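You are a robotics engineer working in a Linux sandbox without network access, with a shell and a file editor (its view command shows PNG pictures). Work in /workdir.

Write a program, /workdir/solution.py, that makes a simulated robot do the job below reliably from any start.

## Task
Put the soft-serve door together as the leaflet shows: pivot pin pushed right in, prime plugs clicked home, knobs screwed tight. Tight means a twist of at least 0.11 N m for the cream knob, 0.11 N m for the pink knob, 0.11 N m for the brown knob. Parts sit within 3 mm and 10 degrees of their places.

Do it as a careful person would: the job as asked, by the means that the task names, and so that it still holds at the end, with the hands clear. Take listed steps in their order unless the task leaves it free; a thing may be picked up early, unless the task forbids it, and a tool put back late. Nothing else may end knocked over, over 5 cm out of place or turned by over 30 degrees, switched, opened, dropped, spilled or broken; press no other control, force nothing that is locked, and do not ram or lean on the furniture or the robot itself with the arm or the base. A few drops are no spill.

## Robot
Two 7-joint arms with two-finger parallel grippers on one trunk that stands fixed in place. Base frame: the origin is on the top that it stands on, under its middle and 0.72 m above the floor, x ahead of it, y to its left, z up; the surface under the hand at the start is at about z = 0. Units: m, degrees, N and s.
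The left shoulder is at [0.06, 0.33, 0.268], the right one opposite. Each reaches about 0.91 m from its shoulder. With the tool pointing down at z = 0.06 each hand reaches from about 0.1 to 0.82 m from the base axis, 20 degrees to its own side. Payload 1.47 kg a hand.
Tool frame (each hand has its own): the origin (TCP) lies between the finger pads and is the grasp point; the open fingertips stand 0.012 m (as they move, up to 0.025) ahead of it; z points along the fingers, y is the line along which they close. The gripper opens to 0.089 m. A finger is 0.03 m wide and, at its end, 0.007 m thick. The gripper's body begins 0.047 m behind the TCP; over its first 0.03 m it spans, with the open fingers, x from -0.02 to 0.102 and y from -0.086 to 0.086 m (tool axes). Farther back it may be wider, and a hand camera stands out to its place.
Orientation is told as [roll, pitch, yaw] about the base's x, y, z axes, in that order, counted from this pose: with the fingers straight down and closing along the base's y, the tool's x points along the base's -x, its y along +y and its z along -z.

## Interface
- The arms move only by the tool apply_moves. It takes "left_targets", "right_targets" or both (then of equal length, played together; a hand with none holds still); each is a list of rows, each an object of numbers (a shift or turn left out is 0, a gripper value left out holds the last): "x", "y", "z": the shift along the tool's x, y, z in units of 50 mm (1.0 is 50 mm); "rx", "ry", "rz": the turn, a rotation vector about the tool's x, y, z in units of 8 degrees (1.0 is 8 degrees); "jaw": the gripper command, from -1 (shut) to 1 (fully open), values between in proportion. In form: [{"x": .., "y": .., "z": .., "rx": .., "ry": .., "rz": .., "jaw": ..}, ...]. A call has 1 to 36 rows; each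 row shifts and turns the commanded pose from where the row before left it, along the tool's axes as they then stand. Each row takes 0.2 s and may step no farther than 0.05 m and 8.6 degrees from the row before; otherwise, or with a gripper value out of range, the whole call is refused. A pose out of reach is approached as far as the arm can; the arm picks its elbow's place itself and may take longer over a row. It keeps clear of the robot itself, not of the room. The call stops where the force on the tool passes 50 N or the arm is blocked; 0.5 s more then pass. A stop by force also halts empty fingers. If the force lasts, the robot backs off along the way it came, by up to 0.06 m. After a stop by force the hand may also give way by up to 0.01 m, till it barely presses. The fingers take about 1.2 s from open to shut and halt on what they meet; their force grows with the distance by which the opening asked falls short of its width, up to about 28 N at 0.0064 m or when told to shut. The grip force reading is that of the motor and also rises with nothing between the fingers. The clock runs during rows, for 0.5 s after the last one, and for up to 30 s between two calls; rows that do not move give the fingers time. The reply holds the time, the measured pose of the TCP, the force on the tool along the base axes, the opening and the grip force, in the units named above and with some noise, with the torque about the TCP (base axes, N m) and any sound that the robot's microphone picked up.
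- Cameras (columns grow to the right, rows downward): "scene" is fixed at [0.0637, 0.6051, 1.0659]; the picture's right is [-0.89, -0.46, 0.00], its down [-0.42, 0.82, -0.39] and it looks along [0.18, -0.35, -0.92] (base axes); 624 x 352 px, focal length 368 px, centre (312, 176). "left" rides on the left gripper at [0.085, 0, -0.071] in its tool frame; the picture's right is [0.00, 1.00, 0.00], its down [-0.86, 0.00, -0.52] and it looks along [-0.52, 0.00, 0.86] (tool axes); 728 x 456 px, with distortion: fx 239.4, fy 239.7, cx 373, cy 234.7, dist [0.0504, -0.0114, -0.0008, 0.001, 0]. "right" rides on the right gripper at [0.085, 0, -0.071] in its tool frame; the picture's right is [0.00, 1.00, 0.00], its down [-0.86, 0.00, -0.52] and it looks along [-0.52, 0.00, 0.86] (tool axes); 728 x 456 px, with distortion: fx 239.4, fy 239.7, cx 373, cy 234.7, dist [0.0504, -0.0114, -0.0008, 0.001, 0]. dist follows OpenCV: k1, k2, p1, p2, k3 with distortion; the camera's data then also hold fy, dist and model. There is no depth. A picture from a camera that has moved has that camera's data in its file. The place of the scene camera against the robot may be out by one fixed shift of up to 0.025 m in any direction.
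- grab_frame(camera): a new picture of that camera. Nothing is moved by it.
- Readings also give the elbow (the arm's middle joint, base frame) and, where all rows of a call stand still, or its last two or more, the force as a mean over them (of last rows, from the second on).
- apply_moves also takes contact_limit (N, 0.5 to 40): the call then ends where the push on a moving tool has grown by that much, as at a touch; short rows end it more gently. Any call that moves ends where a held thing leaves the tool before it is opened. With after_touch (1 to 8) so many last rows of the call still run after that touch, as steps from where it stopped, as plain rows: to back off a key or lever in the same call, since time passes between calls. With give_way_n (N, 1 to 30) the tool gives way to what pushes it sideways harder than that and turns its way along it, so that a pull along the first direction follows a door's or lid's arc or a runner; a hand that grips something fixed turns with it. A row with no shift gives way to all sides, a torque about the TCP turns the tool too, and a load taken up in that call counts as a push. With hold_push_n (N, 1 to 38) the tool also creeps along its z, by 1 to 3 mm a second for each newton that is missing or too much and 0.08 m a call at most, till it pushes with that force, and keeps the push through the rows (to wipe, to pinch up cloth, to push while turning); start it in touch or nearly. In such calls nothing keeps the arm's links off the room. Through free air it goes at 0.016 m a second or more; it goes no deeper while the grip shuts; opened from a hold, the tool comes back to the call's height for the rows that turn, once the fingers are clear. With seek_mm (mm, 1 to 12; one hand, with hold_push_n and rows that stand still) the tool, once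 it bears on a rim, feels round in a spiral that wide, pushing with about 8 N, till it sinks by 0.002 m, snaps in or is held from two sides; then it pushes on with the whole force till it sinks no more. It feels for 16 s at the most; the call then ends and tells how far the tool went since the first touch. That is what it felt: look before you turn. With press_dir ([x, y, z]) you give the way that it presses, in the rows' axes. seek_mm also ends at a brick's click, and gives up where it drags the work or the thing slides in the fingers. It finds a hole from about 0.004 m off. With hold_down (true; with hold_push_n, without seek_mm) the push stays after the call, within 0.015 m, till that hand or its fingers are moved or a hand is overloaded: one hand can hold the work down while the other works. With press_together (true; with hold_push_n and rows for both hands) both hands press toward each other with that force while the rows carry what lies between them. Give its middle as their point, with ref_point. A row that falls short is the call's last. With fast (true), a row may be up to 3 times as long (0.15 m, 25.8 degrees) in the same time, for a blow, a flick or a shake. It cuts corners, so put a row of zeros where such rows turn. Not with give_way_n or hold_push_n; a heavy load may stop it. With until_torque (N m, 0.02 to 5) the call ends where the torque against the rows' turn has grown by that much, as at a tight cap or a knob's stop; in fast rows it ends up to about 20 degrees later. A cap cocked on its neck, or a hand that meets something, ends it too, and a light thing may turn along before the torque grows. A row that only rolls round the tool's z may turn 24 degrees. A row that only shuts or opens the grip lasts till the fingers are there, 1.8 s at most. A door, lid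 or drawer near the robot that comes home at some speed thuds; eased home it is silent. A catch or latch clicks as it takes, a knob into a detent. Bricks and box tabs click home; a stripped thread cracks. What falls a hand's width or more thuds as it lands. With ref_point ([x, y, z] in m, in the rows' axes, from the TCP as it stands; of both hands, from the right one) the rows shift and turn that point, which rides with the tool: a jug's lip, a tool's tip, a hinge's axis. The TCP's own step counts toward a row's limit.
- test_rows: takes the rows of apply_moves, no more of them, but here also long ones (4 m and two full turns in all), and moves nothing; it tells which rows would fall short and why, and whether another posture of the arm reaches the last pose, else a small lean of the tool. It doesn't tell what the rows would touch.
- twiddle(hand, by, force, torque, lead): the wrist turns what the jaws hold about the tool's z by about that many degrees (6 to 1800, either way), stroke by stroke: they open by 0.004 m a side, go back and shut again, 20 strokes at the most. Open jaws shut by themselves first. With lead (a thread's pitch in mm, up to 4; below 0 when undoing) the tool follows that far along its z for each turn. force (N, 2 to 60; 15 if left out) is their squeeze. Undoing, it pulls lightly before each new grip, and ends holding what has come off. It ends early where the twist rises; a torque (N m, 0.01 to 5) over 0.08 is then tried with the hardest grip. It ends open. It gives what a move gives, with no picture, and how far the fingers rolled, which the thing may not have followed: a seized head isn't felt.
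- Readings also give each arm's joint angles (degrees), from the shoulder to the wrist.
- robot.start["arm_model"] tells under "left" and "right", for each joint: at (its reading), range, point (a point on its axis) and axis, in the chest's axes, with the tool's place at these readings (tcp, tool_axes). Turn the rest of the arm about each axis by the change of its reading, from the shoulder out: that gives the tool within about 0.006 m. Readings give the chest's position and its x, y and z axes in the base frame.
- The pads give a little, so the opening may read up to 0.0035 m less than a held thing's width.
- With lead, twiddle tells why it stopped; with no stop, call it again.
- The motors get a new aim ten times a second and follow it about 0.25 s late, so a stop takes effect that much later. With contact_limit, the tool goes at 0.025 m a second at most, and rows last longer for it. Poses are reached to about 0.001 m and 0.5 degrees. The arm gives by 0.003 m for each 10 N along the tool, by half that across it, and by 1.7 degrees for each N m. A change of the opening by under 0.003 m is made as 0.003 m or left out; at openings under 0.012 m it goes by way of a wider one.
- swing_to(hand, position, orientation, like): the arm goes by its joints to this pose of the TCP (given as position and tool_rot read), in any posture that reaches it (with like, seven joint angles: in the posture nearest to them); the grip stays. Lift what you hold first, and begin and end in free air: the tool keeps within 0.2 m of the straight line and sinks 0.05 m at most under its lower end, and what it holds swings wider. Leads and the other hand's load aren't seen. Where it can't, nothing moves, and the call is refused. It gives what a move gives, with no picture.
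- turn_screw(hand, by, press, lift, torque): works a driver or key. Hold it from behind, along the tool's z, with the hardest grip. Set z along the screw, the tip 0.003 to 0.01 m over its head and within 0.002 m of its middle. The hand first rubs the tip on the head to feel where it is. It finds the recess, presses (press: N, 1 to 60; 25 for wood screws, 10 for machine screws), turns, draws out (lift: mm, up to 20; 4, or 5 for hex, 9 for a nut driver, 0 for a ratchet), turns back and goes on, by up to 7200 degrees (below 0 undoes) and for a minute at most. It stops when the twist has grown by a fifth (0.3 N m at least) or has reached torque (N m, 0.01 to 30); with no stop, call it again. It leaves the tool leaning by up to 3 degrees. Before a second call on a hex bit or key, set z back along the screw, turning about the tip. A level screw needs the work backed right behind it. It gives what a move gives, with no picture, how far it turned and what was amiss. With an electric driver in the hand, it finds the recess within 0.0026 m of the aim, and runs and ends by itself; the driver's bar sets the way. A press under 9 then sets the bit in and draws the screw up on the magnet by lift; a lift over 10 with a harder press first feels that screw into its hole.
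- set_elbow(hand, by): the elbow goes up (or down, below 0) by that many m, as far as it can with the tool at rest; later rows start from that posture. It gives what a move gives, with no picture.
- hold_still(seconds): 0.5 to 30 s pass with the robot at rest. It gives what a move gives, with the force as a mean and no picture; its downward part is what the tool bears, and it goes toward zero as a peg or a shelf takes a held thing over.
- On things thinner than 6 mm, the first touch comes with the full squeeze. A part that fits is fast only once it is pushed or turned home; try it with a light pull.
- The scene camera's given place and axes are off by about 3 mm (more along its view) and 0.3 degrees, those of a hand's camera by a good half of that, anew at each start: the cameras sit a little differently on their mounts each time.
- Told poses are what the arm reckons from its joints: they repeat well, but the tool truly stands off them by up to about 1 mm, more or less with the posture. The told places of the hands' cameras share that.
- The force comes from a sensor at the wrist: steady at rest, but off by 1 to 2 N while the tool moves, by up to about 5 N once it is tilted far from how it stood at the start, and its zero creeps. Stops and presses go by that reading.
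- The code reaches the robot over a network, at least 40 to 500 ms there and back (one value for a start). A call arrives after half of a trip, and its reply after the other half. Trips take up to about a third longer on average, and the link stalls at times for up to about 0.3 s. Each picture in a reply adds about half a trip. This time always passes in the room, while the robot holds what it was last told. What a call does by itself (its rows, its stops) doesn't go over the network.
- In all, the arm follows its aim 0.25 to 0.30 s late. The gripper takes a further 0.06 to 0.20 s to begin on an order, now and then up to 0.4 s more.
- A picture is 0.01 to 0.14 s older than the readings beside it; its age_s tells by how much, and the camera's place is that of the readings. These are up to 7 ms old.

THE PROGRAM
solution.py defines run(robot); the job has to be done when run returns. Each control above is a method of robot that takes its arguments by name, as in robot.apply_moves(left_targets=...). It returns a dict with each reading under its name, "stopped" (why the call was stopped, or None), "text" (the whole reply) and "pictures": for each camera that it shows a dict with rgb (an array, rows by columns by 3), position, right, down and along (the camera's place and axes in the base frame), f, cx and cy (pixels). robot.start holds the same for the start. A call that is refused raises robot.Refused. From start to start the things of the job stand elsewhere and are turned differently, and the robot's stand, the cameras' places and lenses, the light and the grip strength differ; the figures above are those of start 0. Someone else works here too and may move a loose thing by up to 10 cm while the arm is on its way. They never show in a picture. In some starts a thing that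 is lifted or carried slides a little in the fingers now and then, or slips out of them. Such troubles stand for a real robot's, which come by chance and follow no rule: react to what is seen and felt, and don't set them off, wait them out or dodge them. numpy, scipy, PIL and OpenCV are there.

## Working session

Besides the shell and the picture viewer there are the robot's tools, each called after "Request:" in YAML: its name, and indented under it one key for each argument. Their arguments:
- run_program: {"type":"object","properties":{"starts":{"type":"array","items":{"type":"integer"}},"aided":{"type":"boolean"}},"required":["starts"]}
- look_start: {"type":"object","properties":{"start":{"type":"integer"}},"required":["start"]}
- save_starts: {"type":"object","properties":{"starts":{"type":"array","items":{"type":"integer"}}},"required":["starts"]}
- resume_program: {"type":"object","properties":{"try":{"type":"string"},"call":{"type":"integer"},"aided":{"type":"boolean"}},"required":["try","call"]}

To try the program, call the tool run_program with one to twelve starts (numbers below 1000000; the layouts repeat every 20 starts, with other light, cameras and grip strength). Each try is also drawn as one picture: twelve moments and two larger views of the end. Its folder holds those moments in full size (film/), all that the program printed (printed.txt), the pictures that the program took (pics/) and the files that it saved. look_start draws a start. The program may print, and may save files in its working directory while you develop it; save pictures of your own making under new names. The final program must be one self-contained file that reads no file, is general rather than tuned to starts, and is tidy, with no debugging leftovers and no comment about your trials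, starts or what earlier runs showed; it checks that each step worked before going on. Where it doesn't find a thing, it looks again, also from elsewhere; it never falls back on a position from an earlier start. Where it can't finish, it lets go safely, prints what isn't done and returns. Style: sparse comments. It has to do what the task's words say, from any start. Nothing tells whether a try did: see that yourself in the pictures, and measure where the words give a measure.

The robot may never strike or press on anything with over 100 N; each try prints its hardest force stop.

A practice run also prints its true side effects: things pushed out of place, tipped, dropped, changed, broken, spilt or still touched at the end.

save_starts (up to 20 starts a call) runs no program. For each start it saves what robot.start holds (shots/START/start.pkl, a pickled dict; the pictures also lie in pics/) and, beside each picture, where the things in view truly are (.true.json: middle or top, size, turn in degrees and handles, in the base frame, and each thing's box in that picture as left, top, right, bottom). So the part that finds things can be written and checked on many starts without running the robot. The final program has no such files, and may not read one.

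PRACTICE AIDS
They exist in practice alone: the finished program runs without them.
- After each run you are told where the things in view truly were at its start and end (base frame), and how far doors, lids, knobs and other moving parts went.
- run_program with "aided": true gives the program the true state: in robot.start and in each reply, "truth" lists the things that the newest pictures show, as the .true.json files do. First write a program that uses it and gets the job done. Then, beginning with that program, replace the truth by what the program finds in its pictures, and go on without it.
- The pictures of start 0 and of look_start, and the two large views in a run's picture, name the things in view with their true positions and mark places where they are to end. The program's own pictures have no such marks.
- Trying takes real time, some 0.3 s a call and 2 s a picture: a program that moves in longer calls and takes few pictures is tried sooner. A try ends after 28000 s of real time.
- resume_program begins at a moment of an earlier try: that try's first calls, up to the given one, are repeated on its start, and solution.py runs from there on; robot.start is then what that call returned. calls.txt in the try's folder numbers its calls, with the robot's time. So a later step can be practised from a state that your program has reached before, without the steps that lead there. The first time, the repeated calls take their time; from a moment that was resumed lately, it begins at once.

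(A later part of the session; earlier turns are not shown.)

```bash
cd /workdir; sed -n 1,440p dev/job.py
```

```text
@dataclass
class Kind:
    """How one sort of part is handled. Lengths in mm, along the part's axis from its leading end."""
    shape: Shape
    length: float
    width: float     # between the fingers
    spread: float    # opening that clears it
    tips: float      # where the fingertips go
    sunk: float      # depth in the rack
    entry: float     # depth in the door
    shorts: range    # how far from its seat it may be let go on purpose
    slack: float     # how much earlier it may stop and still be well inside
    push: float      # N
    symmetry: float  # degrees after which it looks the same; 0 for round
    spins: tuple     # turns of the hand about the part's axis
    leans: tuple = (0, 6, 11, 16, 21, 27, -8, -16, -24)
    tilts: tuple = (0,)


ANY = (0, 30, -30, 60, -60, 90, -90, 135, -135, 180)
KINDS = {
    'seal': Kind(SEAL, 4, 19, 42, -4, 5, 12, range(7, 16), 7, 4, 0, (0, 15, -15, 180, 165, -165), (0, 8, -8, 15, -15), (0, 5, -5, 9, -9)),
    'liner': Kind(LINER, 90, 34, 46, 81.6, 35, 79, range(1), 36, 9, 0, ANY),
    'valve': Kind(VALVE, 82, 25, 35, 68, 35, 55, range(10), 25, 6, 180, (0, 30, -30, 50, -50, 70, -70, 180, 150, -150)),
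    'lever': Kind(LEVER, 71, 11, 24, 27, 9, 21, range(1), 1.5, 4, 360, (0, 30, -30, 60, -60)),
    'pin': Kind(PIN, 174, 6, 22, 103, 12, 154, range(69, 70), 45, 5, 0, (0, 8, -8, 16, -16, 24, -24), (0,)),
    'card': Kind(CARD, 60, 3, 20, 27, 20, 12, range(1), 6, 4, 360, (-90, 90)),
    'plug': Kind(PLUG, 40, 18, 30, 25, 23, 22, range(12, 13), 4, 12, 0, ANY),
    'knob': Kind(KNOB, 48, 26, 40, 24, 12, 6, range(1), 2, 4, 0, ANY),
}
# Where along its axis a loose part can be pinched, and how wide it is there.
WAISTS = {
    'seal': ((2, 19),),
    'liner': ((85, 34), (50, 24), (30, 24)),
    'valve': ((70, 25), (30, 18)),
    'lever': ((47, 11), (56, 11), (38, 11), (5, 17)),
    'pin': ((103, 6), (75, 6), (48, 6), (166, 17)),
    'card': ((52, 3), (52, 50), (30, 50), (8, 50), (8, 3), (0, 60), (18, 60), (-18, 60)),
    'plug': ((31, 18), (8, 10)),
    'knob': ((35, 26), (5, 18)),
}
ALONG_Y = pose(turn=(90, 0, 0))
TWIST = 0.16
THREAD = 6
CAGE = 5.5
LUG = 13.4
FLAT = 'seal', 'card'
GOALS = 'home', 'stand', 'lie'


class Stand:
    """The door or a rack, with the parts that are on it."""

    def __init__(self, name, shape, plate=None):
        self.name, self.shape, self.plate = name, shape, plate
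        self.frame = None
        self.parts = {}

    def members(self, but=None):
        return [(self.shape, np.eye(4))] + [(part.kind.shape, place) for part, place in self.parts.items() if part is not but]


class Part:
    def __init__(self, name, rack, slot, seat):
        self.name, self.sort = name, name.split()[-1]
        self.kind = KINDS[self.sort]
        self.rack, self.slot, self.seat = rack, slot, seat
        self.last_seen, self.misses = None, 0
        rack.parts[self] = slot

    def by_faces(self):
        return self.sort == 'card' and self.kind.width < CAGE

    def grip(self, spin, lean, tilt):
        """The tool's pose in the part's frame."""
        if self.sort == 'pin':
            tips = inv(ALONG_Y) @ at(0, -self.kind.tips, -12, 90)
        else:
            tips = at(z=self.kind.tips + 8 * abs(np.sin(np.radians(lean))), yaw=180)
        return at(yaw=spin) @ tips @ DOWN @ pose(turn=(tilt, -lean, 0)) @ at(z=-reach_of_tips(self.kind.width))

    def seats(self, spin):
        """The part's places in the door that are as good as each other, the handiest for this spin first."""
        step = self.kind.symmetry
        turns = [step * round(-spin / step)] if step else [other - spin for other in self.kind.spins]
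        return [self.seat @ at(yaw=turn) for turn in turns]


class Job:
    def __init__(self, robot):
        self.robot = robot
        self.hand = self.spare = self.before = self.held = None
        self.door = Stand('door', DOOR)
        seals = Stand('seal rack', SEAL_RACK, (-30, 30, -85, 85, 11))
        valves = Stand('valve rack', VALVE_RACK, (-75, 85, -85, 85, 41.6))
        levers = Stand('lever rack', LEVER_RACK, (-70, 140, -90, 90, 15))
        self.racks = seals, valves, levers
        rows = {'left': 55, 'middle': 0, 'right': -55}.items()
        self.todo = [Part(f'{side} seal', seals, at(0, y, 19), at(0, y, 122)) for side, y in rows]
        self.todo += [Part(f'{side} liner', valves, at(55, y, 7), at(0, y, 46)) for side, y in rows]
        self.todo += [Part(f'{side} valve', valves, at(0, y, 7), at(0, y, 81)) for side, y in rows]
        self.todo += [Part(f'{side} lever', levers, at(0, y, 6), at(-32.3, y, 137.5)) for side, y in rows]
        self.todo += [Part('pivot pin', levers, at(125, 84, 32.5) @ ALONG_Y, at(-32.3, 74, 147.7) @ ALONG_Y)]
        self.todo += [Part(f'{name} card', levers, at(-55, y0, 15), at(42.4, y, 122)) for name, y0, y in (('vanilla', -40, 55), ('chocolate', 40, -55))]
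        self.todo += [Part(f'{side} plug', valves, at(-50, 28 * s, 19), at(2, 102 * s, 103)) for side, s in (('left', 1), ('right', -1))]
        self.todo += [Part(f'{name} knob', levers, at(70, y0, 15), at(-32.3, y, 203)) for name, y0, y in (('cream', 0, 55), ('pink', -55, 0), ('brown', 55, -55))]

    def bodies(self, but=None):
        """All that is known to stand on the table, except for one stand or part."""
        stands = [s for s in (self.door, *self.racks) if s is not but and s.frame is not None]
        return [body for stand in stands for body in placed(stand.members(but), stand.frame)]

    def layout(self):
        """Each stand and each part on it, with its shape and pose."""
        stands = (self.door, *self.racks)
        return {**{s: (s.shape, s.frame) for s in stands}, **{p: (p.kind.shape, s.frame @ T) for s in stands for p, T in s.parts.items()}}

    def find(self, stand, views, middle, span, yaws):
        members, others, found = stand.members(), self.bodies(stand), []
        for _, guess in locate(views, members, middle, span, yaws, stand.plate):
            frame = fit(views, members, guess, (10, 10, 2, 0.05, 0.05, 5), others)[0]
            found.append((*support(views, placed(members, frame), others), frame))
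        share, count, frame = max(found, key=lambda f: f[0])
        log('FIND', stand.name, flat(frame), [(round(f[0], 2), f[1]) for f in found])  # dev
        if share > 0.45 and count > 80:
            stand.frame = frame
            return True
        return False

    def survey(self):
        """Finds the door and the racks, and chooses the nearer arm for the work."""
        hands, views, door = [Hand(self.robot, side) for side in ('left', 'right')], [], self.door
        for x, y in ((320, 300), (440, 220), (240, 420)):
            for hand in sorted(hands, key=lambda h: abs(h.pose[1, 3])):
                hand.travel(at(x, y * np.sign(hand.base[1]), 360, 180) @ DOWN)
                views.append(hand.look())
            if (self.find(door, views, (0.27, 0), (0.15, 0.5), np.arange(-40, 41, 2))
                    and all(self.find(rack, views, (0.25, door.frame[1, 3]), (0.25, 0.5), np.arange(-90, 90, 3)) for rack in self.racks)):
                break
        else:
            raise Trouble('the door or a rack was not found')
        self.spare, self.hand = sorted(hands, key=lambda h: h.base[1] * door.frame[1, 3])
        self.spare.travel(at(300, 500 * np.sign(self.spare.base[1]), 360, 180) @ DOWN)
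        self.calibrate()
        self.sort_colours(self.racks[2])
        self.before = self.overview(), self.layout()

    def overview(self):
        """Pictures of the whole work place, always from the same spots."""
        hand, views, middle = self.hand, {}, self.door.frame[1, 3] / MM
        for x, y in ((260, -300), (450, -330), (450, -110), (260, -110), (260, 110), (450, 110), (450, 330), (260, 300)):
            if hand.travel(at(x, middle + y, 360, 180) @ DOWN):
                views[x, y] = hand.look()
                tag('over', spot=(x, y))  # dev
        return views

    def sort_colours(self, rack):
        """Tells the cards and the knobs apart by their colours."""
        view, colours = self.refind(rack)[-1], {}
        named = {part.name: part for part in rack.parts}
        for sort, spots in (('card', np.mgrid[0:1, -20:21:4, 30:58:2]), ('knob', np.mgrid[-4:5:2, -4:5:2, 36:41:2])):
            colours[sort] = []
            for part in (part for part in rack.parts if part.sort == sort):
                points = carry(rack.frame @ part.slot, spots.reshape(3, -1).T * MM)
                rgb = np.median(view.sample(view.project(points))[~view.covered(points, self.bodies(part))], 0)
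                colours[sort].append((rgb.sum(), 1 - rgb[1] / rgb[0], part.slot))
        chocolate, vanilla = sorted(colours['card'], key=lambda c: c[0])
        brown, *light = sorted(colours['knob'], key=lambda c: c[0])
        cream, pink = sorted(light, key=lambda c: c[1])
        log('COLOURS', [(round(float(c[0]), 2), round(float(c[1]), 2), round(c[2][1, 3] / MM)) for c in (vanilla, chocolate, cream, pink, brown)])  # dev
        for name, found in (('vanilla card', vanilla), ('chocolate card', chocolate), ('cream knob', cream), ('pink knob', pink), ('brown knob', brown)):
            named[name].slot = rack.parts[named[name]] = found[2]

    def calibrate(self):
        hand, door, views = self.hand, self.door, []
        for yaw in (120, 180, 240):
            goal = door.frame @ at(5, 0, 230, yaw) @ DOWN
            hand.move(goal) if views else hand.travel(goal)
            views.append(hand.look())
        door.frame, hand.trim = fit(views, door.members(), lifted_to(door.frame, 0), (5, 5, 0.7, 0.02, 0.02, 2),
                                    reaches=(8, 5, 3, 2, 1.5), trim_sigma=(1.7, 1.7, 1.7, 0.17, 0.17, 0.17))
        log('CAL', flat(door.frame), apart(np.eye(4), hand.trim).round(2).tolist(), support(views, placed(door.members(), door.frame)))  # dev
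        tag('cal', frame=door.frame)  # dev

    def room(self, tool, part, kind=None):
        """The gap (mm) that the hand keeps when it comes down to this pose; the fingers may go closer than the rest."""
        kind = kind or part.kind
        fingers, body = [carry(tool, np.vstack(points)) for points in zip(hand_outline(kind.width), hand_outline(kind.spread))]
        room = min(4 * fingers[:, 2].min(), body[:, 2].min()) / MM
        for shape, T in sorted(self.bodies(part), key=lambda body: math.dist(body[1][:2, 3], tool[:2, 3])):
            if room < 1 or math.dist(T[:2, 3], tool[:2, 3]) > 0.35:
                break
            gaps = shape.gaps(carry(inv(T), np.r_[fingers, body]), T[2, 2] > 0.9)
            room = min(room, 4 * gaps[:len(fingers)].min(), gaps[len(fingers):].min())
        return room

    def release(self, part, grip, spin):
        """A seat for the part and how far short of it to let go, or None if this grip can't serve at the door."""
        for seat in part.seats(spin):
            if all(self.hand.reaches(self.door.frame @ seat @ at(z=mm) @ grip) for mm in (part.kind.shorts[0], part.kind.entry + 10)):
                for short in part.kind.shorts:
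                    if self.room(self.door.frame @ seat @ at(z=short) @ grip, part) > 3:
                        return seat, short

    def plans(self, part):
        """The grips that have room and are in reach at the rack and at the door, best first, each with its release."""
        kind, options = part.kind, []
        for spin, lean, tilt in product(kind.spins, kind.leans, kind.tilts):
            take = part.rack.frame @ part.slot @ part.grip(spin, lean, tilt)
            room = self.room(take, part)
            wrist = np.linalg.norm(carry(take, (0, 0, -0.25))[:2] - self.spare.base) / MM
            if room > 2:
                cost = 0.08 * abs(spin) + abs(lean) + 2 * abs(tilt) + 5 * max(0, 6 - room) + 0.5 * max(0, 220 - wrist)
                options.append((cost, spin, lean, tilt, room))
        for _, spin, lean, tilt, room in sorted(options):
            grip = part.grip(spin, lean, tilt)
            release = self.hand.reaches(part.rack.frame @ part.slot @ grip) and self.release(part, grip, spin)
            if release:
                log('GRIP', np.array((spin, lean, tilt, room, apart(part.seat, release[0])[5], release[1])))  # dev
                yield grip, *release

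    def refit(self, part, check):
        """Corrects the rack's pose from a new picture; tells whether it stands about where it stood."""
        rack, view = part.rack, self.hand.look()
        others = self.bodies(rack)
        frame = fit([view], rack.members(), lifted_to(rack.frame, 0), (6, 6, 0.4, 0.02, 0.02, 3), others, (10, 7, 4, 3, 2, 1.5))[0]
        share = support([view], placed(rack.members(), frame), others)
        own = support([view], [(part.kind.shape, frame @ part.slot)], others + placed(rack.members(), frame))
        log('REFIT', apart(rack.frame, frame), np.round(share, 2).tolist(), np.round(own, 2).tolist(), 'at', flat(frame @ part.slot), truth(part.sort, (frame @ part.slot)[:3, 3]))  # dev
        tag('rack', part=part.name, frame=frame, slot=part.slot, present=[p.name for p in rack.parts])  # dev
        if share[0] < 0.4:
            return False
        rack.frame = frame
        if check and own[0] < 0.5:
            raise Lost('it is not in its rack')
        return True

    def refind(self, rack):
        hand, views = self.hand, []
        x, y = rack.frame[:2, 3] / MM
        for spot in ((max(x + 60, 280), y), (320, y + 120), (320, y - 120)):
            if hand.travel(at(*spot, CRUISE, 180) @ DOWN):
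                views.append(hand.look())
                tag('refind', rack=rack.name)  # dev
                if self.find(rack, views, rack.frame[:2, 3], (0.16, 0.16), heading(rack.frame) + np.arange(-60, 61, 3)):
                    return views
        raise Trouble(f'the {rack.name} was not found')

    def approach(self, part):
        """Brings the open fingers round the part. Gives the plan's release, or None if the rack was moved."""
        hand, touches = self.hand, 0
        for grip, *release in self.plans(part):
            def over(mm):
                return raised(part.rack.frame @ part.slot @ grip, mm)

            high = max(60, 145 - height(over(0)))
            if not hand.travel(over(high)):
                continue
            hand.jaws(part.kind.spread)
            for up, down in ((high, 25), (25, 0)):
                if not self.refit(part, down and not part.misses):
                    self.refind(part.rack)
                    return None
                if not (hand.move(over(up), contact_limit=4) and hand.can_move(over(0)) and hand.move(over(down), contact_limit=4)):
                    log('TOUCH')  # dev
                    touches += bool(hand.stopped)
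                    break
            else:
                return release
            if touches > 2:
                raise Lost('it is not where it stood')
        raise Trouble('it is out of reach')

    def pick(self, part):
        part.kind = KINDS[part.sort]
        release = next(filter(None, (self.approach(part) for _ in range(4))), None)
        if not release:
            raise Trouble('its rack keeps moving')
        del part.rack.parts[part]
        return self.take(part, part.rack.frame @ part.slot), *release

    def take(self, part, T):
        """Shuts the fingers on the part at the pose T and lifts it. Gives the grip."""
        hand, kind = self.hand, part.kind
        for _ in range(2):
            hand.jaws(kind.width if part.sort == 'seal' else 0)
            if hand.holds(kind.width):
                break
        else:
            hand.jaws(kind.spread)
            raise Lost('the grip missed it')
        self.held = part, inv(T) @ hand.pose
        hand.move(raised(hand.aim, kind.sunk + 8), contact_limit=12)
        return self.held[1]

    def peek(self, part, grip, name, view=None):  # dev
        view or self.hand.look()  # dev
        T = self.hand.pose @ inv(grip)  # dev
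        centre = carry(T, (15.5 * MM * (part.sort == 'lever'), 0, part.kind.length / 2 * MM))  # dev
        t = truth(part.sort, centre)  # dev
        if t and np.linalg.norm(t[0] - centre / MM) < 45:  # dev
            log('HELD', name, (self.hand.pose[:3, :3].T @ (t[0] - centre / MM)), round((t[1] + 90 - heading(T) + 180) % 360 - 180), t[2])  # dev
        tag(name, part=part.name, grip=grip, door=self.door.frame)  # dev

    def ring_offset(self, view, T):
        """Where the middle of the red ring near T lies in T's plane (mm)."""
        grid = np.mgrid[-27:27.1:0.5, -24:24.1:0.5, 3:4].reshape(3, -1).T
        red = redness(view.sample(view.project(carry(T, grid * MM))))
        log('RED', round(red.sum() / 4), red @ grid[:, :2] / (red.sum() + 1e-9))  # dev
        if red.sum() / 4 < 150:
            raise Lost('it is not to be seen')
        return red @ grid[:, :2] / red.sum()

    def regrip(self, part, grip, views, doubtful):
        """The grip as the pictures show it, as a part may slide in the fingers."""
        shape, tool = part.kind.shape, views[0].tool
        if not self.hand.holds(part.kind.width):
            raise Lost('it is not in the fingers')
        if part.sort == 'seal' or part.by_faces():
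            return grip
        T = tool @ inv(grip)
        down = tool[:3, :3] @ (-tool[2, :3] * (1, 0, 1)) * MM
        pinch = tool @ at(z=17)
        slides = [(lambda mm: pose(down * mm) @ T, np.arange(-2, 25, 0.5))]
        if part.sort == 'pin':
            slides = [(lambda mm: T @ at(z=mm), np.arange(-20, 20.1, 0.5))]
        elif doubtful:
            slides.append((lambda angle: pinch @ pose(turn=angle * Y) @ inv(pinch) @ T, np.arange(-14, 14.1, 0.5)))
        if part.kind.symmetry:
            slides.append((lambda angle: T @ at(yaw=angle), np.arange(-24, 24.1, 0.5)))
        for _ in range(3):
            options = [(held_support(views, shape, T) + 0.03, T)]
            for moved, values in slides:
                scores = scan(views, shape, moved, values)
                if scores.max() > scores[np.abs(values) <= 2].max() + 0.08:
                    options.append((held_support(views, shape, moved(values[scores.argmax()])), moved(values[scores.argmax()])))
            best = max(options, key=lambda option: option[0])[1]
            if best is T:
                break
            log('SLIDE', apart(T, best), np.round([o[0] for o in options], 2).tolist())  # dev
            T = best
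        return inv(T) @ tool

    def gauge(self, part, grip, spot):
        """The grip as it shows when the part is lowered till it touches a flat spot: a card slides, the pin tips."""
        hand, level = self.hand, spot @ grip
        hand.move(raised(level, 30), contact_limit=4)
        missed = hand.move(raised(level, -3 if part.sort == 'card' else -22), 1.5, contact_limit=2)
        early = 0 if missed else height(hand.pose) - height(level)
        log('GAUGE', round(early, 1), missed)  # dev
        hand.move(raised(hand.aim, 10))
        if part.sort == 'card':
            return at(z=early) @ grip
        pinch = grip @ at(z=13)
        return pinch @ pose(turn=-np.degrees(early * MM / pinch[2, 3]) * Y) @ inv(pinch) @ grip

    def insert(self, part, grip, stand, place, short):
        """Carries the part to a place on a stand, sets it in and lets go."""
        hand, kind, frame = self.hand, part.kind, stand.frame
        axis, depth, slack = Z, kind.sunk, 12 if part.sort == 'pin' else 4
        if stand is self.door:
            axis, depth, slack = (frame @ place)[:3, 2], kind.entry, kind.slack

        def out(mm):
            return pose(axis * mm * MM) @ frame @ place

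        def left():
            return (hand.pose - out(short) @ grip)[:3, 3] @ axis / MM

        for attempt in range(4):
            aside = lifted_to(at(30) @ out(depth + 10) @ grip, CRUISE)
            if not (hand.move(aside) if attempt else hand.travel(aside)):
                break
            views = [hand.look()]
            tag('cruise', part=part.name)  # dev
            if not hand.move(raised(out(depth + 10) @ grip, 40)):
                break
            views.insert(0, hand.look())
            self.peek(part, grip, 'high', views[0])  # dev
            grip = self.regrip(part, grip, views, attempt > 0)
            if attempt and part.by_faces():
                grip = self.gauge(part, grip, out(depth) @ at(5))
            if attempt and part.sort == 'pin' and stand is self.door:
                grip = self.gauge(part, grip, raised(out(depth - 7), LUG))
                hand.move(hand.aim @ at(20))
            self.held = part, grip
            hand.move(out(depth + 10) @ grip, contact_limit=4)
            view = hand.look()
            self.peek(part, grip, 'low', view)  # dev
            others = self.bodies() + [(kind.shape, view.tool @ inv(grip))]
            frame = fit([view], [(stand.shape, np.eye(4))], stand.frame, (0.7, 0.7, 0.2, 0.02, 0.02, 0.2), others, (3, 2, 1.5))[0]
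            hand.move(out(depth + 6) @ grip, contact_limit=4)
            hand.move(out(short or -3) @ grip, 2, contact_limit=kind.push)
            before = np.inf
            log('LEFT', round(left(), 1))  # dev
            while slack < left() < before - 1 and (attempt or part.sort not in ('seal', 'pin')):
                before = left()
                hand.seek(-axis, kind.push)
                log('SEEK', round(left(), 1))  # dev
            if left() <= slack:
                if part.by_faces():
                    hand.move(raised(hand.aim, 0.7))
                    hand.jaws(CAGE)
                hand.jaws(kind.spread - 2)
                stand.parts[part], self.held = place, None
                return
            self.peek(part, grip, 'stuck')  # dev
            hand.move(pose(axis * (depth + 10 - short - left()) * MM) @ hand.aim, contact_limit=15)
            hand.move(raised(hand.aim, 30))
        raise Stuck('it does not go in')

    def above(self, part, mm):
        """The tool upright over the part in the door, this far above its top."""
        x, y, z = carry(self.door.parts[part], (0, 0, part.kind.length * MM)) / MM
        return self.door.frame @ at(x, y, z + mm, 180) @ DOWN

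    def push_pin(self, part, out):
        """Pushes the pin, which stands out by this much at most, home with the edge of the shut fingers."""
        hand = self.hand
        x, y, z = carry(part.seat, (0, 0, (part.kind.length + 15.5) * MM)) / MM
        home = self.door.frame @ at(x, y, z + 17, 90) @ DOWN
        hand.move(lifted_to(hand.aim, height(home) + 40))
        hand.move(home @ at(out + 12, 0, -40))
        hand.jaws(0)
        hand.move(home @ at(out + 12), contact_limit=4)
        for force in (12, 20):
            hand.move(home @ at(-14), 3, contact_limit=force)
            log('PUSHED', apart(home, hand.pose))  # dev
            if apart(home, hand.pose)[0] < 2:
                break
        hand.move(hand.aim @ at(10))

    def press(self, part, rise, most):
        """Presses a part that stands this much too high home with the shut fingers, no harder than it needs."""
        hand, touch = self.hand, reach_of_tips(0)
        hand.move(self.above(part, touch + rise + 20))
        hand.jaws(0)
        hand.move(self.above(part, touch + rise + 4), contact_limit=4)
```

```bash
cd /workdir; sed -n 440,871p dev/job.py
```

```text
        hand.move(self.above(part, touch + rise + 4), contact_limit=4)
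        hand.move(self.above(part, touch), 1.5, contact_limit=5)
        for force in range(10, most + 1, 3):
            hand.lean_on(force)
            log('PRESSED', force, apart(self.above(part, touch), hand.pose)[:3], 'snap' in hand.text)  # dev
            if height(hand.pose) < height(self.above(part, touch + 1.5)):
                break
        hand.move(raised(hand.aim, rise + 10))

    def turn_valve(self, part, yaw):
        hand, half = self.hand, at(yaw=np.clip(yaw, -20, 20) / 2)
        hand.jaws(part.kind.spread)
        hand.move(self.above(part, 35) @ inv(half))
        if hand.move(self.above(part, 14) @ inv(half), contact_limit=4):
            hand.jaws(0)
            hand.move(self.above(part, 14) @ half)
            hand.jaws(part.kind.spread)

    def tighten(self, part):
        """Screws a knob down in short strokes that keep the camera clear of the arm."""
        hand, turned = self.hand, 0
        self.door.parts[part] = raised(self.door.parts[part], -THREAD)
        level = self.above(part, part.kind.tips + reach_of_tips(part.kind.width) - part.kind.length)
        outward = level[:2, 3] - hand.base
        start = level @ at(yaw=heading(level) - np.degrees(np.arctan2(outward[1], outward[0])) - 65)
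        while turned < 360 * (THREAD + 4):
            hand.move(raised(start, max(0, THREAD - turned / 360)), contact_limit=10)
            reply = self.robot.twiddle(hand=hand.side, by=130, lead=1.0, torque=TWIST)
            hand.note(reply)
            hand.aim = hand.pose
            if hand.opening < part.kind.width + 4:
                hand.jaws(part.kind.spread - 2)
            if 'rose to the torque' in (reply['stopped'] or ''):
                log('TIGHT', turned)  # dev
                return
            turned += 130
        raise Trouble('it does not come tight')

    def standing(self, part, view, T):
        """How far out along its axis (mm) the part stands from the pose T."""
        values = np.arange(-3, 20 if part.sort == 'lever' else 45, 0.5)
        scores = scan([view], part.kind.shape, lambda mm: T @ at(z=mm), values, self.bodies(part))
        log('STANDS', values[scores.argmax()], round(scores.max(), 2), round(scores[values < 3].max(), 2), truth(part.sort, (T @ at(z=30))[:3, 3]))  # dev
        if scores.max() < 0.42:
            raise Lost('it is not to be seen')
        return values[scores.argmax()] * (scores.max() > scores[values < 3].max() + 0.05)

    def valve_yaw(self, part, view, T):
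        values, others = np.arange(-40, 40.1, 1), self.bodies(part)
        yaw = values[scan([view], VALVE, lambda angle: T @ at(yaw=angle), values, others).argmax()]
        return apart(T, fit([view], [(VALVE, np.eye(4))], T @ at(yaw=yaw), (0.7, 0.7, 0.5, 0.05, 0.05, 3), others, (3, 2, 1.5))[0])[5]

    def leaning(self, part, view, T):
        values = np.arange(-8, 8.1, 0.5)
        scores = scan([view], CARD, lambda angle: T @ pose(turn=angle * Y), values, self.bodies(part))
        log('STANDS', values[scores.argmax()], round(scores.max(), 2), round(scores[np.abs(values) < 2].max(), 2), truth(part.sort, (T @ at(z=30))[:3, 3]))  # dev
        if scores.max() < 0.42:
            raise Lost('it is not to be seen')
        return scores[np.abs(values) < 2].max() < 0.8 * scores.max()

    def right_card(self, part, T):
        """Stands a leaning card up by closing the fingers loosely round it."""
        hand = self.hand
        tool = min((T @ part.grip(spin, 0, 0) for spin in (-90, 90)), key=lambda tool: abs(hand.posture(tool)[6]))
        hand.jaws(part.kind.spread + 4)
        hand.move(raised(tool, 60))
        if hand.move(tool, contact_limit=4):
            hand.jaws(CAGE)
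            hand.jaws(part.kind.spread)

    def settle(self, part):
        """Looks at the part in the door and brings it right home."""
        hand, part.kind = self.hand, KINDS[part.sort]
        for attempt in range(4):
            if slant(hand.aim @ DOWN) > 30:
                hand.travel(self.above(part, 75))
            hand.move(lifted_to(hand.aim, height(self.above(part, 75))))
            hand.move(self.above(part, 75))
            view, T = hand.look(), self.door.frame @ self.door.parts[part]
            tag('done', part=part.name, door=self.door.frame, seat=self.door.parts[part])  # dev
            if part.sort == 'seal':
                if np.linalg.norm(self.ring_offset(view, T)) > 7:
                    raise Lost('it lies beside its seat')
                return
            if part.sort == 'card':
                if not self.leaning(part, view, T) or attempt > 1:
                    return
                self.right_card(part, T)
                continue
            rise = self.standing(part, view, T)
            if rise > 2.9 and part.sort in ('lever', 'knob', 'pin'):
                raise Trouble('it is not right in')
            if rise > 2.9:
                self.press(part, rise, 37 if part.sort == 'plug' else 13)
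                continue
            yaw = self.valve_yaw(part, view, T) if part.sort == 'valve' else 0
            log('YAW', round(yaw, 1)) if yaw else 0  # dev
            if abs(yaw) < 2.2:
                return
            self.turn_valve(part, yaw)
        raise Trouble('it does not go home')

    def mount(self, part):
        grip, seat, short = self.pick(part)
        self.insert(part, grip, self.door, seat, short)
        if part.sort == 'pin':
            self.push_pin(part, short + part.kind.slack)
        elif part.sort == 'plug':
            self.press(part, 16, 37)
        elif part.sort == 'knob':
            self.tighten(part)

    def fit_part(self, part):
        """Takes the part from wherever it is to its seat in the door."""
        for _ in range(30):
            try:
                if self.held:
                    Rescue(self, part).put_away()
                elif part in part.rack.parts:
                    self.mount(part)
                elif part in self.door.parts:
                    return self.settle(part)
                else:
                    Rescue(self, part).retrieve()
            except Stuck:
                log('NOTE stuck')  # dev
                continue
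            except Lost as lost:
                log('NOTE', lost)  # dev
                self.held, part.misses = None, part.misses + 1
                for stand in (self.door, part.rack):
                    stand.parts.pop(part, None)
                if part.misses > 8:
                    raise
        raise Trouble('all attempts failed')

    def withdraw(self):
        """Puts away whatever is still in the fingers and takes the hand clear."""
        if self.held:
            Rescue(self, self.held[0]).put_away()
        self.hand.travel(self.door.frame @ at(90, 0, 360, 180) @ DOWN)


class Rescue:
    """Finds a part that fell and brings it back, by way of the bare table if one grip can't do it."""

    rng = np.random.default_rng(0)

    def __init__(self, job, part):
        self.job, self.hand, self.part = job, job.hand, part
        self.shape, self.length = part.kind.shape, part.kind.length
        self.spots = self.bare_spots()

    def middle(self, T):
        return carry(T, Z * self.length / 2 * MM)

    def lowest(self, T):
        return carry(T, self.shape.outline())[:, 2].min() / MM

    def crowded(self, tool):
        """Whether the hand would come close to the leaflet or the robot's mast."""
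        points = carry(tool, np.vstack(hand_outline(60)))
        return min(LEAFLET_ZONE.gaps(carry(inv(self.job.door.frame), points)).min(), MAST.gaps(points).min()) < 8

    def close_ups(self, T):
        hand, views = self.hand, []
        x, y, z = self.middle(T) / MM
        outward = np.degrees(np.arctan2(y * MM - hand.base[1], x * MM - hand.base[0]))
        for yaw in (110, 180, 250):
            for back in (0, 60, 120, -60):
                spots = [at(x, y, up, outward) @ at(-back, 0, 0, yaw) @ DOWN for up in np.arange(z + 100 + abs(back), CRUISE + 40, 20)]
                spot = next((s for s in spots if self.job.room(s, self.part) > 45 and not self.crowded(s)), None)
                if spot is not None and hand.reaches(spot) and hand.travel(spot):
                    views.append(hand.look())
                    tag('close', part=self.part.name, guess=T, state=state(self.job))  # dev
                    break
        return views

    def colours(self, view, T, spots):
        """The colours at those of the part's spots (mm) that show."""
        points = carry(T, spots * MM)
        uv = view.project(points)
        return view.sample(uv)[view.inside(uv) & ~view.covered(points, self.job.bodies())]

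    def right_way_up(self, views, T):
        """Turns a card's pose over if its word shows at the foot, and a seal's if it looks down."""
        upright = T[2, 2] if self.part.sort == 'seal' else 0
        for view in views if self.part.sort == 'card' else ():
            facing = carry(inv(T), view.eye[:3, 3]) - Z * self.length / 2 * MM
            rows = [self.colours(view, T, np.array([(1.5 * np.sign(facing[0]), y, z) for y in range(-18, 19) if abs(y) > 6])) for z in (42, 49, 56, 18, 11, 4)]
            if min(map(len, rows)) > 5:
                word, foot = np.abs(np.reshape([row.mean() for row in rows], (2, 3)) @ (1, -2, 1))
                upright += (word - foot) * abs(facing[0]) / np.linalg.norm(facing)
        log('UP', round(upright, 2)) if self.part.sort == 'card' else 0  # dev
        return T @ at(z=self.length) @ DOWN if upright < 0 else T

    def plausible(self, views, T):
        """Whether the part could rest like this, is not taken for another one, and is red if it is a seal."""
        points, bodies = carry(T, self.shape.outline()), self.job.bodies()
        gap = min(self.lowest(T), *(shape.gaps(carry(inv(B), points)).min() for shape, B in bodies))
        taken = any(shape is self.shape and np.linalg.norm(self.middle(B) - self.middle(T)) < 6 * MM for shape, B in bodies)
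        if self.part.sort == 'seal':
            ring = np.vstack([self.colours(view, T, Shape().ring((0, 0, 2), 14.7).marks[:, :3]) for view in views])
            if redness(ring).sum() < 0.5 * len(ring) + 5:
                return False
        return self.lowest(T) > -4 and gap < 13 and not taken

    def resting(self, T):
        """The pose, raised by a little if it sinks into the table or a stand."""
        points = carry(T, self.shape.outline()) - Z * (2.1 if self.part.sort == 'seal' else 0.1) * MM
        for mm in np.arange(0, 2.1, 0.25):
            lifted = points + Z * mm * MM
            if lifted[:, 2].min() > 0 and all(s.shape.gaps(carry(inv(s.frame), lifted)).min() > 0 for s in (self.job.door, *self.job.racks)):
                return raised(T, mm)
        return T

    def measure(self, views, guesses, needed=0.55):
        """The part's exact pose, if the pictures show it near one of the guesses."""
        shape, others, found = self.shape, self.job.bodies(), [(0, None)]
        for T in guesses if len(views) > 1 else ():
            for turns in [np.arange(0, 180, 5)] * 2 if self.part.sort == 'valve' else [(0,)]:
                scores = sum(scan([view], shape, lambda angle: T @ at(yaw=angle), turns, others) for view in views)
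                T = fit(views, [(shape, np.eye(4))], T @ at(yaw=turns[np.argmax(scores)]), (3, 3, 3, 4, 4, 8), others, (4, 3, 2, 1.5))[0]
            share, count = support(views, [(shape, T)], others)
            found.append((share * min(1, count / (0.45 * support(views, [(shape, T)])[1] + 1)) * self.plausible(views, T), T))
        share, T = max(found, key=lambda f: f[0])
        centre = carry(T, (15.5 * MM * (self.part.sort == 'lever'), 0, self.length / 2 * MM)) if share else 0  # dev
        t = truth(self.part.sort, centre)  # dev
        log('CONFIRM', round(share, 2), *((centre / MM).round(), round(slant(T)), 'e', t and round(np.linalg.norm(t[0] - centre / MM))) if share > 0.45 else ())  # dev
        tag('close', found=T, share=share)  # dev
        return self.resting(self.right_way_up(views, T)) if share > needed else None

    def examine(self, guess, views=(), maps=(), poses=()):
        """Looks for the part from close by, near a guess and among other likely poses."""
        close = self.close_ups(guess)
        parts = [body for thing, body in self.job.layout().items() if isinstance(thing, Part)]
        sharp = [clues(view, view.clear_pixels() * self.tint(view), parts, 2) for view in close]
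        guesses = [guess]
        for _ in range(3 if close else 0):
            poses = [*poses, variants(guesses[-1], self.length, self.rng)]
            guesses.append(best_pose([*views, *close], [*maps, *sharp], self.shape, self.length, poses, self.rng)[1])
            poses = []
        return self.measure(close, guesses, 0.47 if self.part.misses > 1 or not views else 0.55)

    def tint(self, view):
        """Where the picture's colours allow for the part."""
        return cv2.dilate(redness(view.rgb) if self.part.sort == 'seal' else 1 - greenness(view.rgb), np.ones((5, 5)))

    def sightings(self):
        """Looks for the part where it was last seen, in its rack, then wherever something new shows."""
        job, part, length = self.job, self.part, self.length
        if part.last_seen is not None:
            guess, part.last_seen = part.last_seen, None
            yield self.examine(guess, poses=[scatter(self.rng.normal(self.middle(guess), (0.02, 0.02, 0.005), (200, 3)), length, self.rng)])
        job.refind(part.rack)
        slot = part.rack.frame @ part.slot
        yield self.measure(self.close_ups(slot), [slot])
        (before, old), now, new = job.before, job.overview(), job.layout()
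        moved = [thing for thing in old if thing not in new or np.abs(old[thing][1] - new[thing][1]).max() > 0.02]
        arrived = [new[thing] for thing in moved if thing in new]
        views = [view for spot, view in now.items() if spot in before]
        news = [novelty(before[spot], view) * self.tint(view) for spot, view in now.items() if spot in before]
        maps = [clues(view, changed, arrived) for view, changed in zip(views, news)]
        found = []
        for cloud in newcomers(views, news, job.bodies(), [old[thing] for thing in moved] + arrived, job.door.frame[1, 3]):
            poses = scatter(cloud, length, self.rng)
            found.append((*best_pose(views, maps, self.shape, length, [poses], self.rng), poses))
        tag('over', state=state(job), lost=part.name)  # dev
        log('GUESSES', [round(float(f[0]), 1) for f in sorted(found, key=lambda f: -f[0])][:3])  # dev
        for _, guess, poses in sorted(found, key=lambda f: -f[0])[:3]:
            yield self.examine(guess, views, maps, [poses])

    def grips(self, T):
        """The ways to pinch the part where it lies, best first, each with a kind to suit."""
        sort, options = self.part.sort, []
        bites = (9, 6.5, 4.5, 3.3, 2.2) + {'seal': (1.2,), 'card': (0.6,)}.get(sort, ())
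        for rank, (waist, width) in enumerate(WAISTS[sort]):
            kind = replace(KINDS[sort], width=width, spread=KINDS[sort].spread if sort == 'seal' else width + 9)
            spins = np.arange(0, 360, 6 if abs(T[2, 2]) < 0.9 else 15) + np.degrees(np.arctan2(T[2, 1], T[2, 0]))
            for spin in np.array([0, 180]) + 90 * (width < CAGE) if sort == 'card' else spins:
                pivot = (at(z=30) @ ALONG_Y if width == self.length else np.eye(4)) @ at(z=waist, yaw=spin) @ DOWN
                x, y, z = (T @ pivot)[2, :3]
                roll, plumb = np.degrees(np.arcsin(min(1, abs(y)))), np.degrees(np.arctan2(-x, -z))
                for lean, bite, side in product((0, 15, -15, 30, -30, 39, -39, 47, -47), bites, (0, 1, -1)) if roll < 33 else ():
                    grip = pivot @ pose(turn=(plumb + lean) * Y) @ at(side * (15.5 - bite), 0, bite - reach_of_tips(width))
                    cost = 0.1 * abs(lean) + 0.4 * roll + 2 * abs(side) + 3 * rank - 3 * bite + self.rng.uniform(0, 2 + 8 * max(0, self.part.misses - 1))
                    if side * lean >= 0:
                        options.append((cost, grip, kind))
        return [option[1:] for option in sorted(options, key=lambda option: option[0])]

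    def backed_off(self, tool):
        """The tool 20 mm up, in the plane of its fingers."""
        up = tool[:3, :3] @ (tool[2, :3] * (1, 0, 1))
        return pose(20 * MM * up / np.linalg.norm(up)) @ tool

    def room_for(self, T, grip, kind):
        """The room (mm) on the way to this grip; none if the hand would meet the part elsewhere than between its fingers."""
        room = self.job.room(T @ grip, self.part, kind)
        if room > 1 and self.part.sort != 'seal':
            pinched = hand_shape(kind.width + 3).gaps(carry(inv(grip), self.shape.outline())).min() == 0
            room = 0 if pinched else min(room, self.shape.gaps(carry(grip, hand_outline(kind.spread)[1])).min())
        if room > 1:
            room = min(room, self.job.room(self.backed_off(T @ grip), self.part, kind), 3 if self.crowded(T @ grip) else room)
        return room

    def bare_spots(self):
        """The roomiest place on the table to either side of the door, that of the working arm first."""
        def merit(spot):
            return min(shape.gaps(carry(inv(T), spot[None, :3, 3]), True)[0] for shape, T in bodies) - 300 * spot[0, 3]

        bodies, own = self.job.bodies(), np.sign(self.hand.base[1])
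        return [max((self.job.door.frame @ at(x, side * 400) for x in range(160, 320, 20)), key=merit) for side in (own, -own)]

    def can_set_up(self, grip, kind):
        """Whether the part can be set upright with this grip, and the fingers drawn off it."""
        return (self.part.sort == 'pin' or slant(grip @ DOWN) < 54) and kind.width in (KINDS[self.part.sort].width, 50)

    def places(self, goal, grip, kind, room):
        """The part's poses that this grip can serve: at home, standing on the table or lying on it; the handiest first."""
        part, job, sort = self.part, self.job, self.part.sort
        turns = np.arange(0, 360, 15) + np.degrees(np.arctan2(grip[0, 1], grip[1, 1]))
        if goal == 'home':
            home = job.door.frame @ part.seat @ at(z=9 * (sort == 'seal')) if sort in FLAT else part.rack.frame @ part.slot
            groups = [[home @ at(yaw=turn) for turn in {'lever': (0,), 'card': (0, 180)}.get(sort, turns)]]
        elif goal == 'stand':
            groups = [[spot @ at(z=12 * (sort == 'seal'), yaw=turn) for turn in turns[::2]] for spot in self.spots if sort not in ('pin', 'card', 'liner')]
        else:
            lying = min((DOWN @ pose(turn=(roll, 0, 0)) @ pose(turn=lean * Y) @ inv(grip) for roll in (0, 15, -15, 30, -30) for lean in range(-33, 46, 3)),
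                        key=lambda T: self.middle(T)[2] / MM - self.lowest(T) + 0.03 * slant(T @ grip @ DOWN))
            lying = raised(pose(-self.middle(lying)) @ lying, self.middle(lying)[2] / MM - self.lowest(lying) + 10)
            groups = [[spot @ at(yaw=yaw) @ lying for yaw in range(0, 360, 30)] for spot in self.spots]
        for group in groups if goal == 'lie' or self.can_set_up(grip, kind) else ():
            handy = sorted(group, key=lambda place: slant(place @ grip @ DOWN) + 0.02 * abs(heading(place @ grip) % 360 - 180)
                           + 9 * (goal == 'lie') * place[:2, 2] @ (place[:2, 3] - self.hand.base) * 5)
            yield from islice((place for place in handy if slant(place @ grip @ DOWN) < 55
                               and job.room(place @ grip, part, kind) > room and not self.crowded(place @ grip) and self.hand.reaches(place @ grip)), 3)

    def plans(self, T):
        """Grips for the part where it lies; first those that take it home, and among them first those with room to spare."""
        def serves(grip, kind):
            return self.hand.reaches(T @ grip) and next(self.places(goal, grip, kind, 4.5), None) is not None

        grips = self.grips(T)
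        room_for = lru_cache(None)(lambda i: self.room_for(T, *grips[i]))
        for goal, room in [*product(GOALS, (6, 2.5)), ('lie', 1)]:
            usable = (plan for i, plan in enumerate(grips) if (goal == 'lie' or self.can_set_up(*plan)) and room_for(i) > room)
            for grip, kind in islice((plan for plan in islice(usable, 40 if goal != 'lie' else 400) if serves(*plan)), 2):
                log('PLAN', goal, room, kind.width, brief(T @ grip).round(), (inv(grip @ at(z=reach_of_tips(kind.width))) @ at(z=WAISTS[self.part.sort][0][0]))[[0, 2], 3] / MM)  # dev
                yield grip, kind

    def put_away(self):
        """Takes the part in the fingers to its rack (a flat one to the door), or else sets it down on the table."""
        job, hand, part = self.job, self.hand, self.part
        for goal in GOALS:
            grip = job.held[1]
            place = next((place for place in self.places(goal, grip, part.kind, 3)
                          if hand.travel(lifted_to(place @ grip, CRUISE)) and hand.can_move(place @ grip)), None)
            if place is None:
                continue
            log('PLAN', goal, brief(place @ grip).round())  # dev
            if goal != 'home':
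                hand.move(raised(place @ grip, 10), contact_limit=3)
                hand.move(raised(place @ grip, -25), 1.5, contact_limit=2)
                hand.jaws(part.kind.spread)
                job.held, part.last_seen = None, hand.pose @ inv(grip)
                return
            with suppress(Stuck):
                if part.sort in FLAT:
                    seat = part.seat @ at(yaw=heading(inv(job.door.frame) @ place))
                    return job.insert(part, grip, job.door, seat, 5 if part.sort == 'seal' else 0)
                job.insert(part, grip, part.rack, inv(part.rack.frame) @ place, 0)
                del part.rack.parts[part]
                return
        raise Trouble('there is no place to set it down')

    def in_slot(self, T):
        """Whether the part sits in its rack; if so, its slot is adjusted to how it sits."""
        part = self.part
        off = inv(part.rack.frame @ part.slot) @ T
        foot, top = carry(off, np.outer((0, self.length * MM), Z)) / MM
        if max(np.hypot(*foot[:2]), np.hypot(*top[:2]) - 2) > 3.5 or abs(foot[2]) > (12 if part.sort == 'pin' else 3) or slant(off) > 12:
            return False
        shifts = {'seal': at(*foot[:2]), 'pin': at(z=foot[2]), 'valve': at(yaw=(heading(off) + 90) % 180 - 90)}
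        part.slot = part.rack.parts[part] = part.slot @ shifts.get(part.sort, np.eye(4))
        return True

    def retrieve(self):
        """Finds the part, and picks it up unless it is in its rack."""
        hand, part = self.hand, self.part
        part.kind = KINDS[part.sort]
        hand.rise()
        hand.jaws(89)
        T = next((T for T in self.sightings() if T is not None), None)
        if T is None:
            raise Lost('it was not found again')
        if self.in_slot(T):
            return
        part.last_seen = T
        for grip, kind in self.plans(T):
            tool, part.kind = T @ grip, kind
            hand.jaws(kind.spread)
            if not (hand.travel(lifted_to(self.backed_off(tool), CRUISE)) and hand.can_move(self.backed_off(tool))):
                continue
            thin = part.sort in FLAT and self.job.room(raised(tool, -2), part) < 1
            if hand.move(self.backed_off(tool), contact_limit=5):
                hand.move(raised(tool, -3 * thin), 1.5, contact_limit=2.5)
            if height(hand.pose) > height(tool) + (2 if hand.stopped else 4):
                log('TOUCH', round(height(hand.pose) - height(tool)))  # dev
                hand.move(self.backed_off(hand.aim))
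                raise Lost('the fingers met something on their way to it')
            self.job.take(part, T)
            part.last_seen = None
            return
        raise Trouble('it lies where the fingers cannot take it')


def run(robot):
    job = Job(robot)
    try:
        job.survey()
        while job.todo:
            log('PART', job.todo[0].name)  # dev
            job.fit_part(job.todo[0])
            job.todo.pop(0)
    except (Trouble, robot.Refused) as trouble:
        log('TROUBLE', trouble)  # dev
        print(f'Stopped before the {job.todo[0].name} was fitted: {trouble}.')
        print('Not done:', ', '.join(part.name for part in job.todo))
        job.hand.look(); tag('trouble', part=job.todo[0].name); job.hand.rise(); job.held or job.hand.jaws(89); job.overview()  # dev
    if job.hand:
        with suppress(Trouble, robot.Refused):
            job.withdraw()
```

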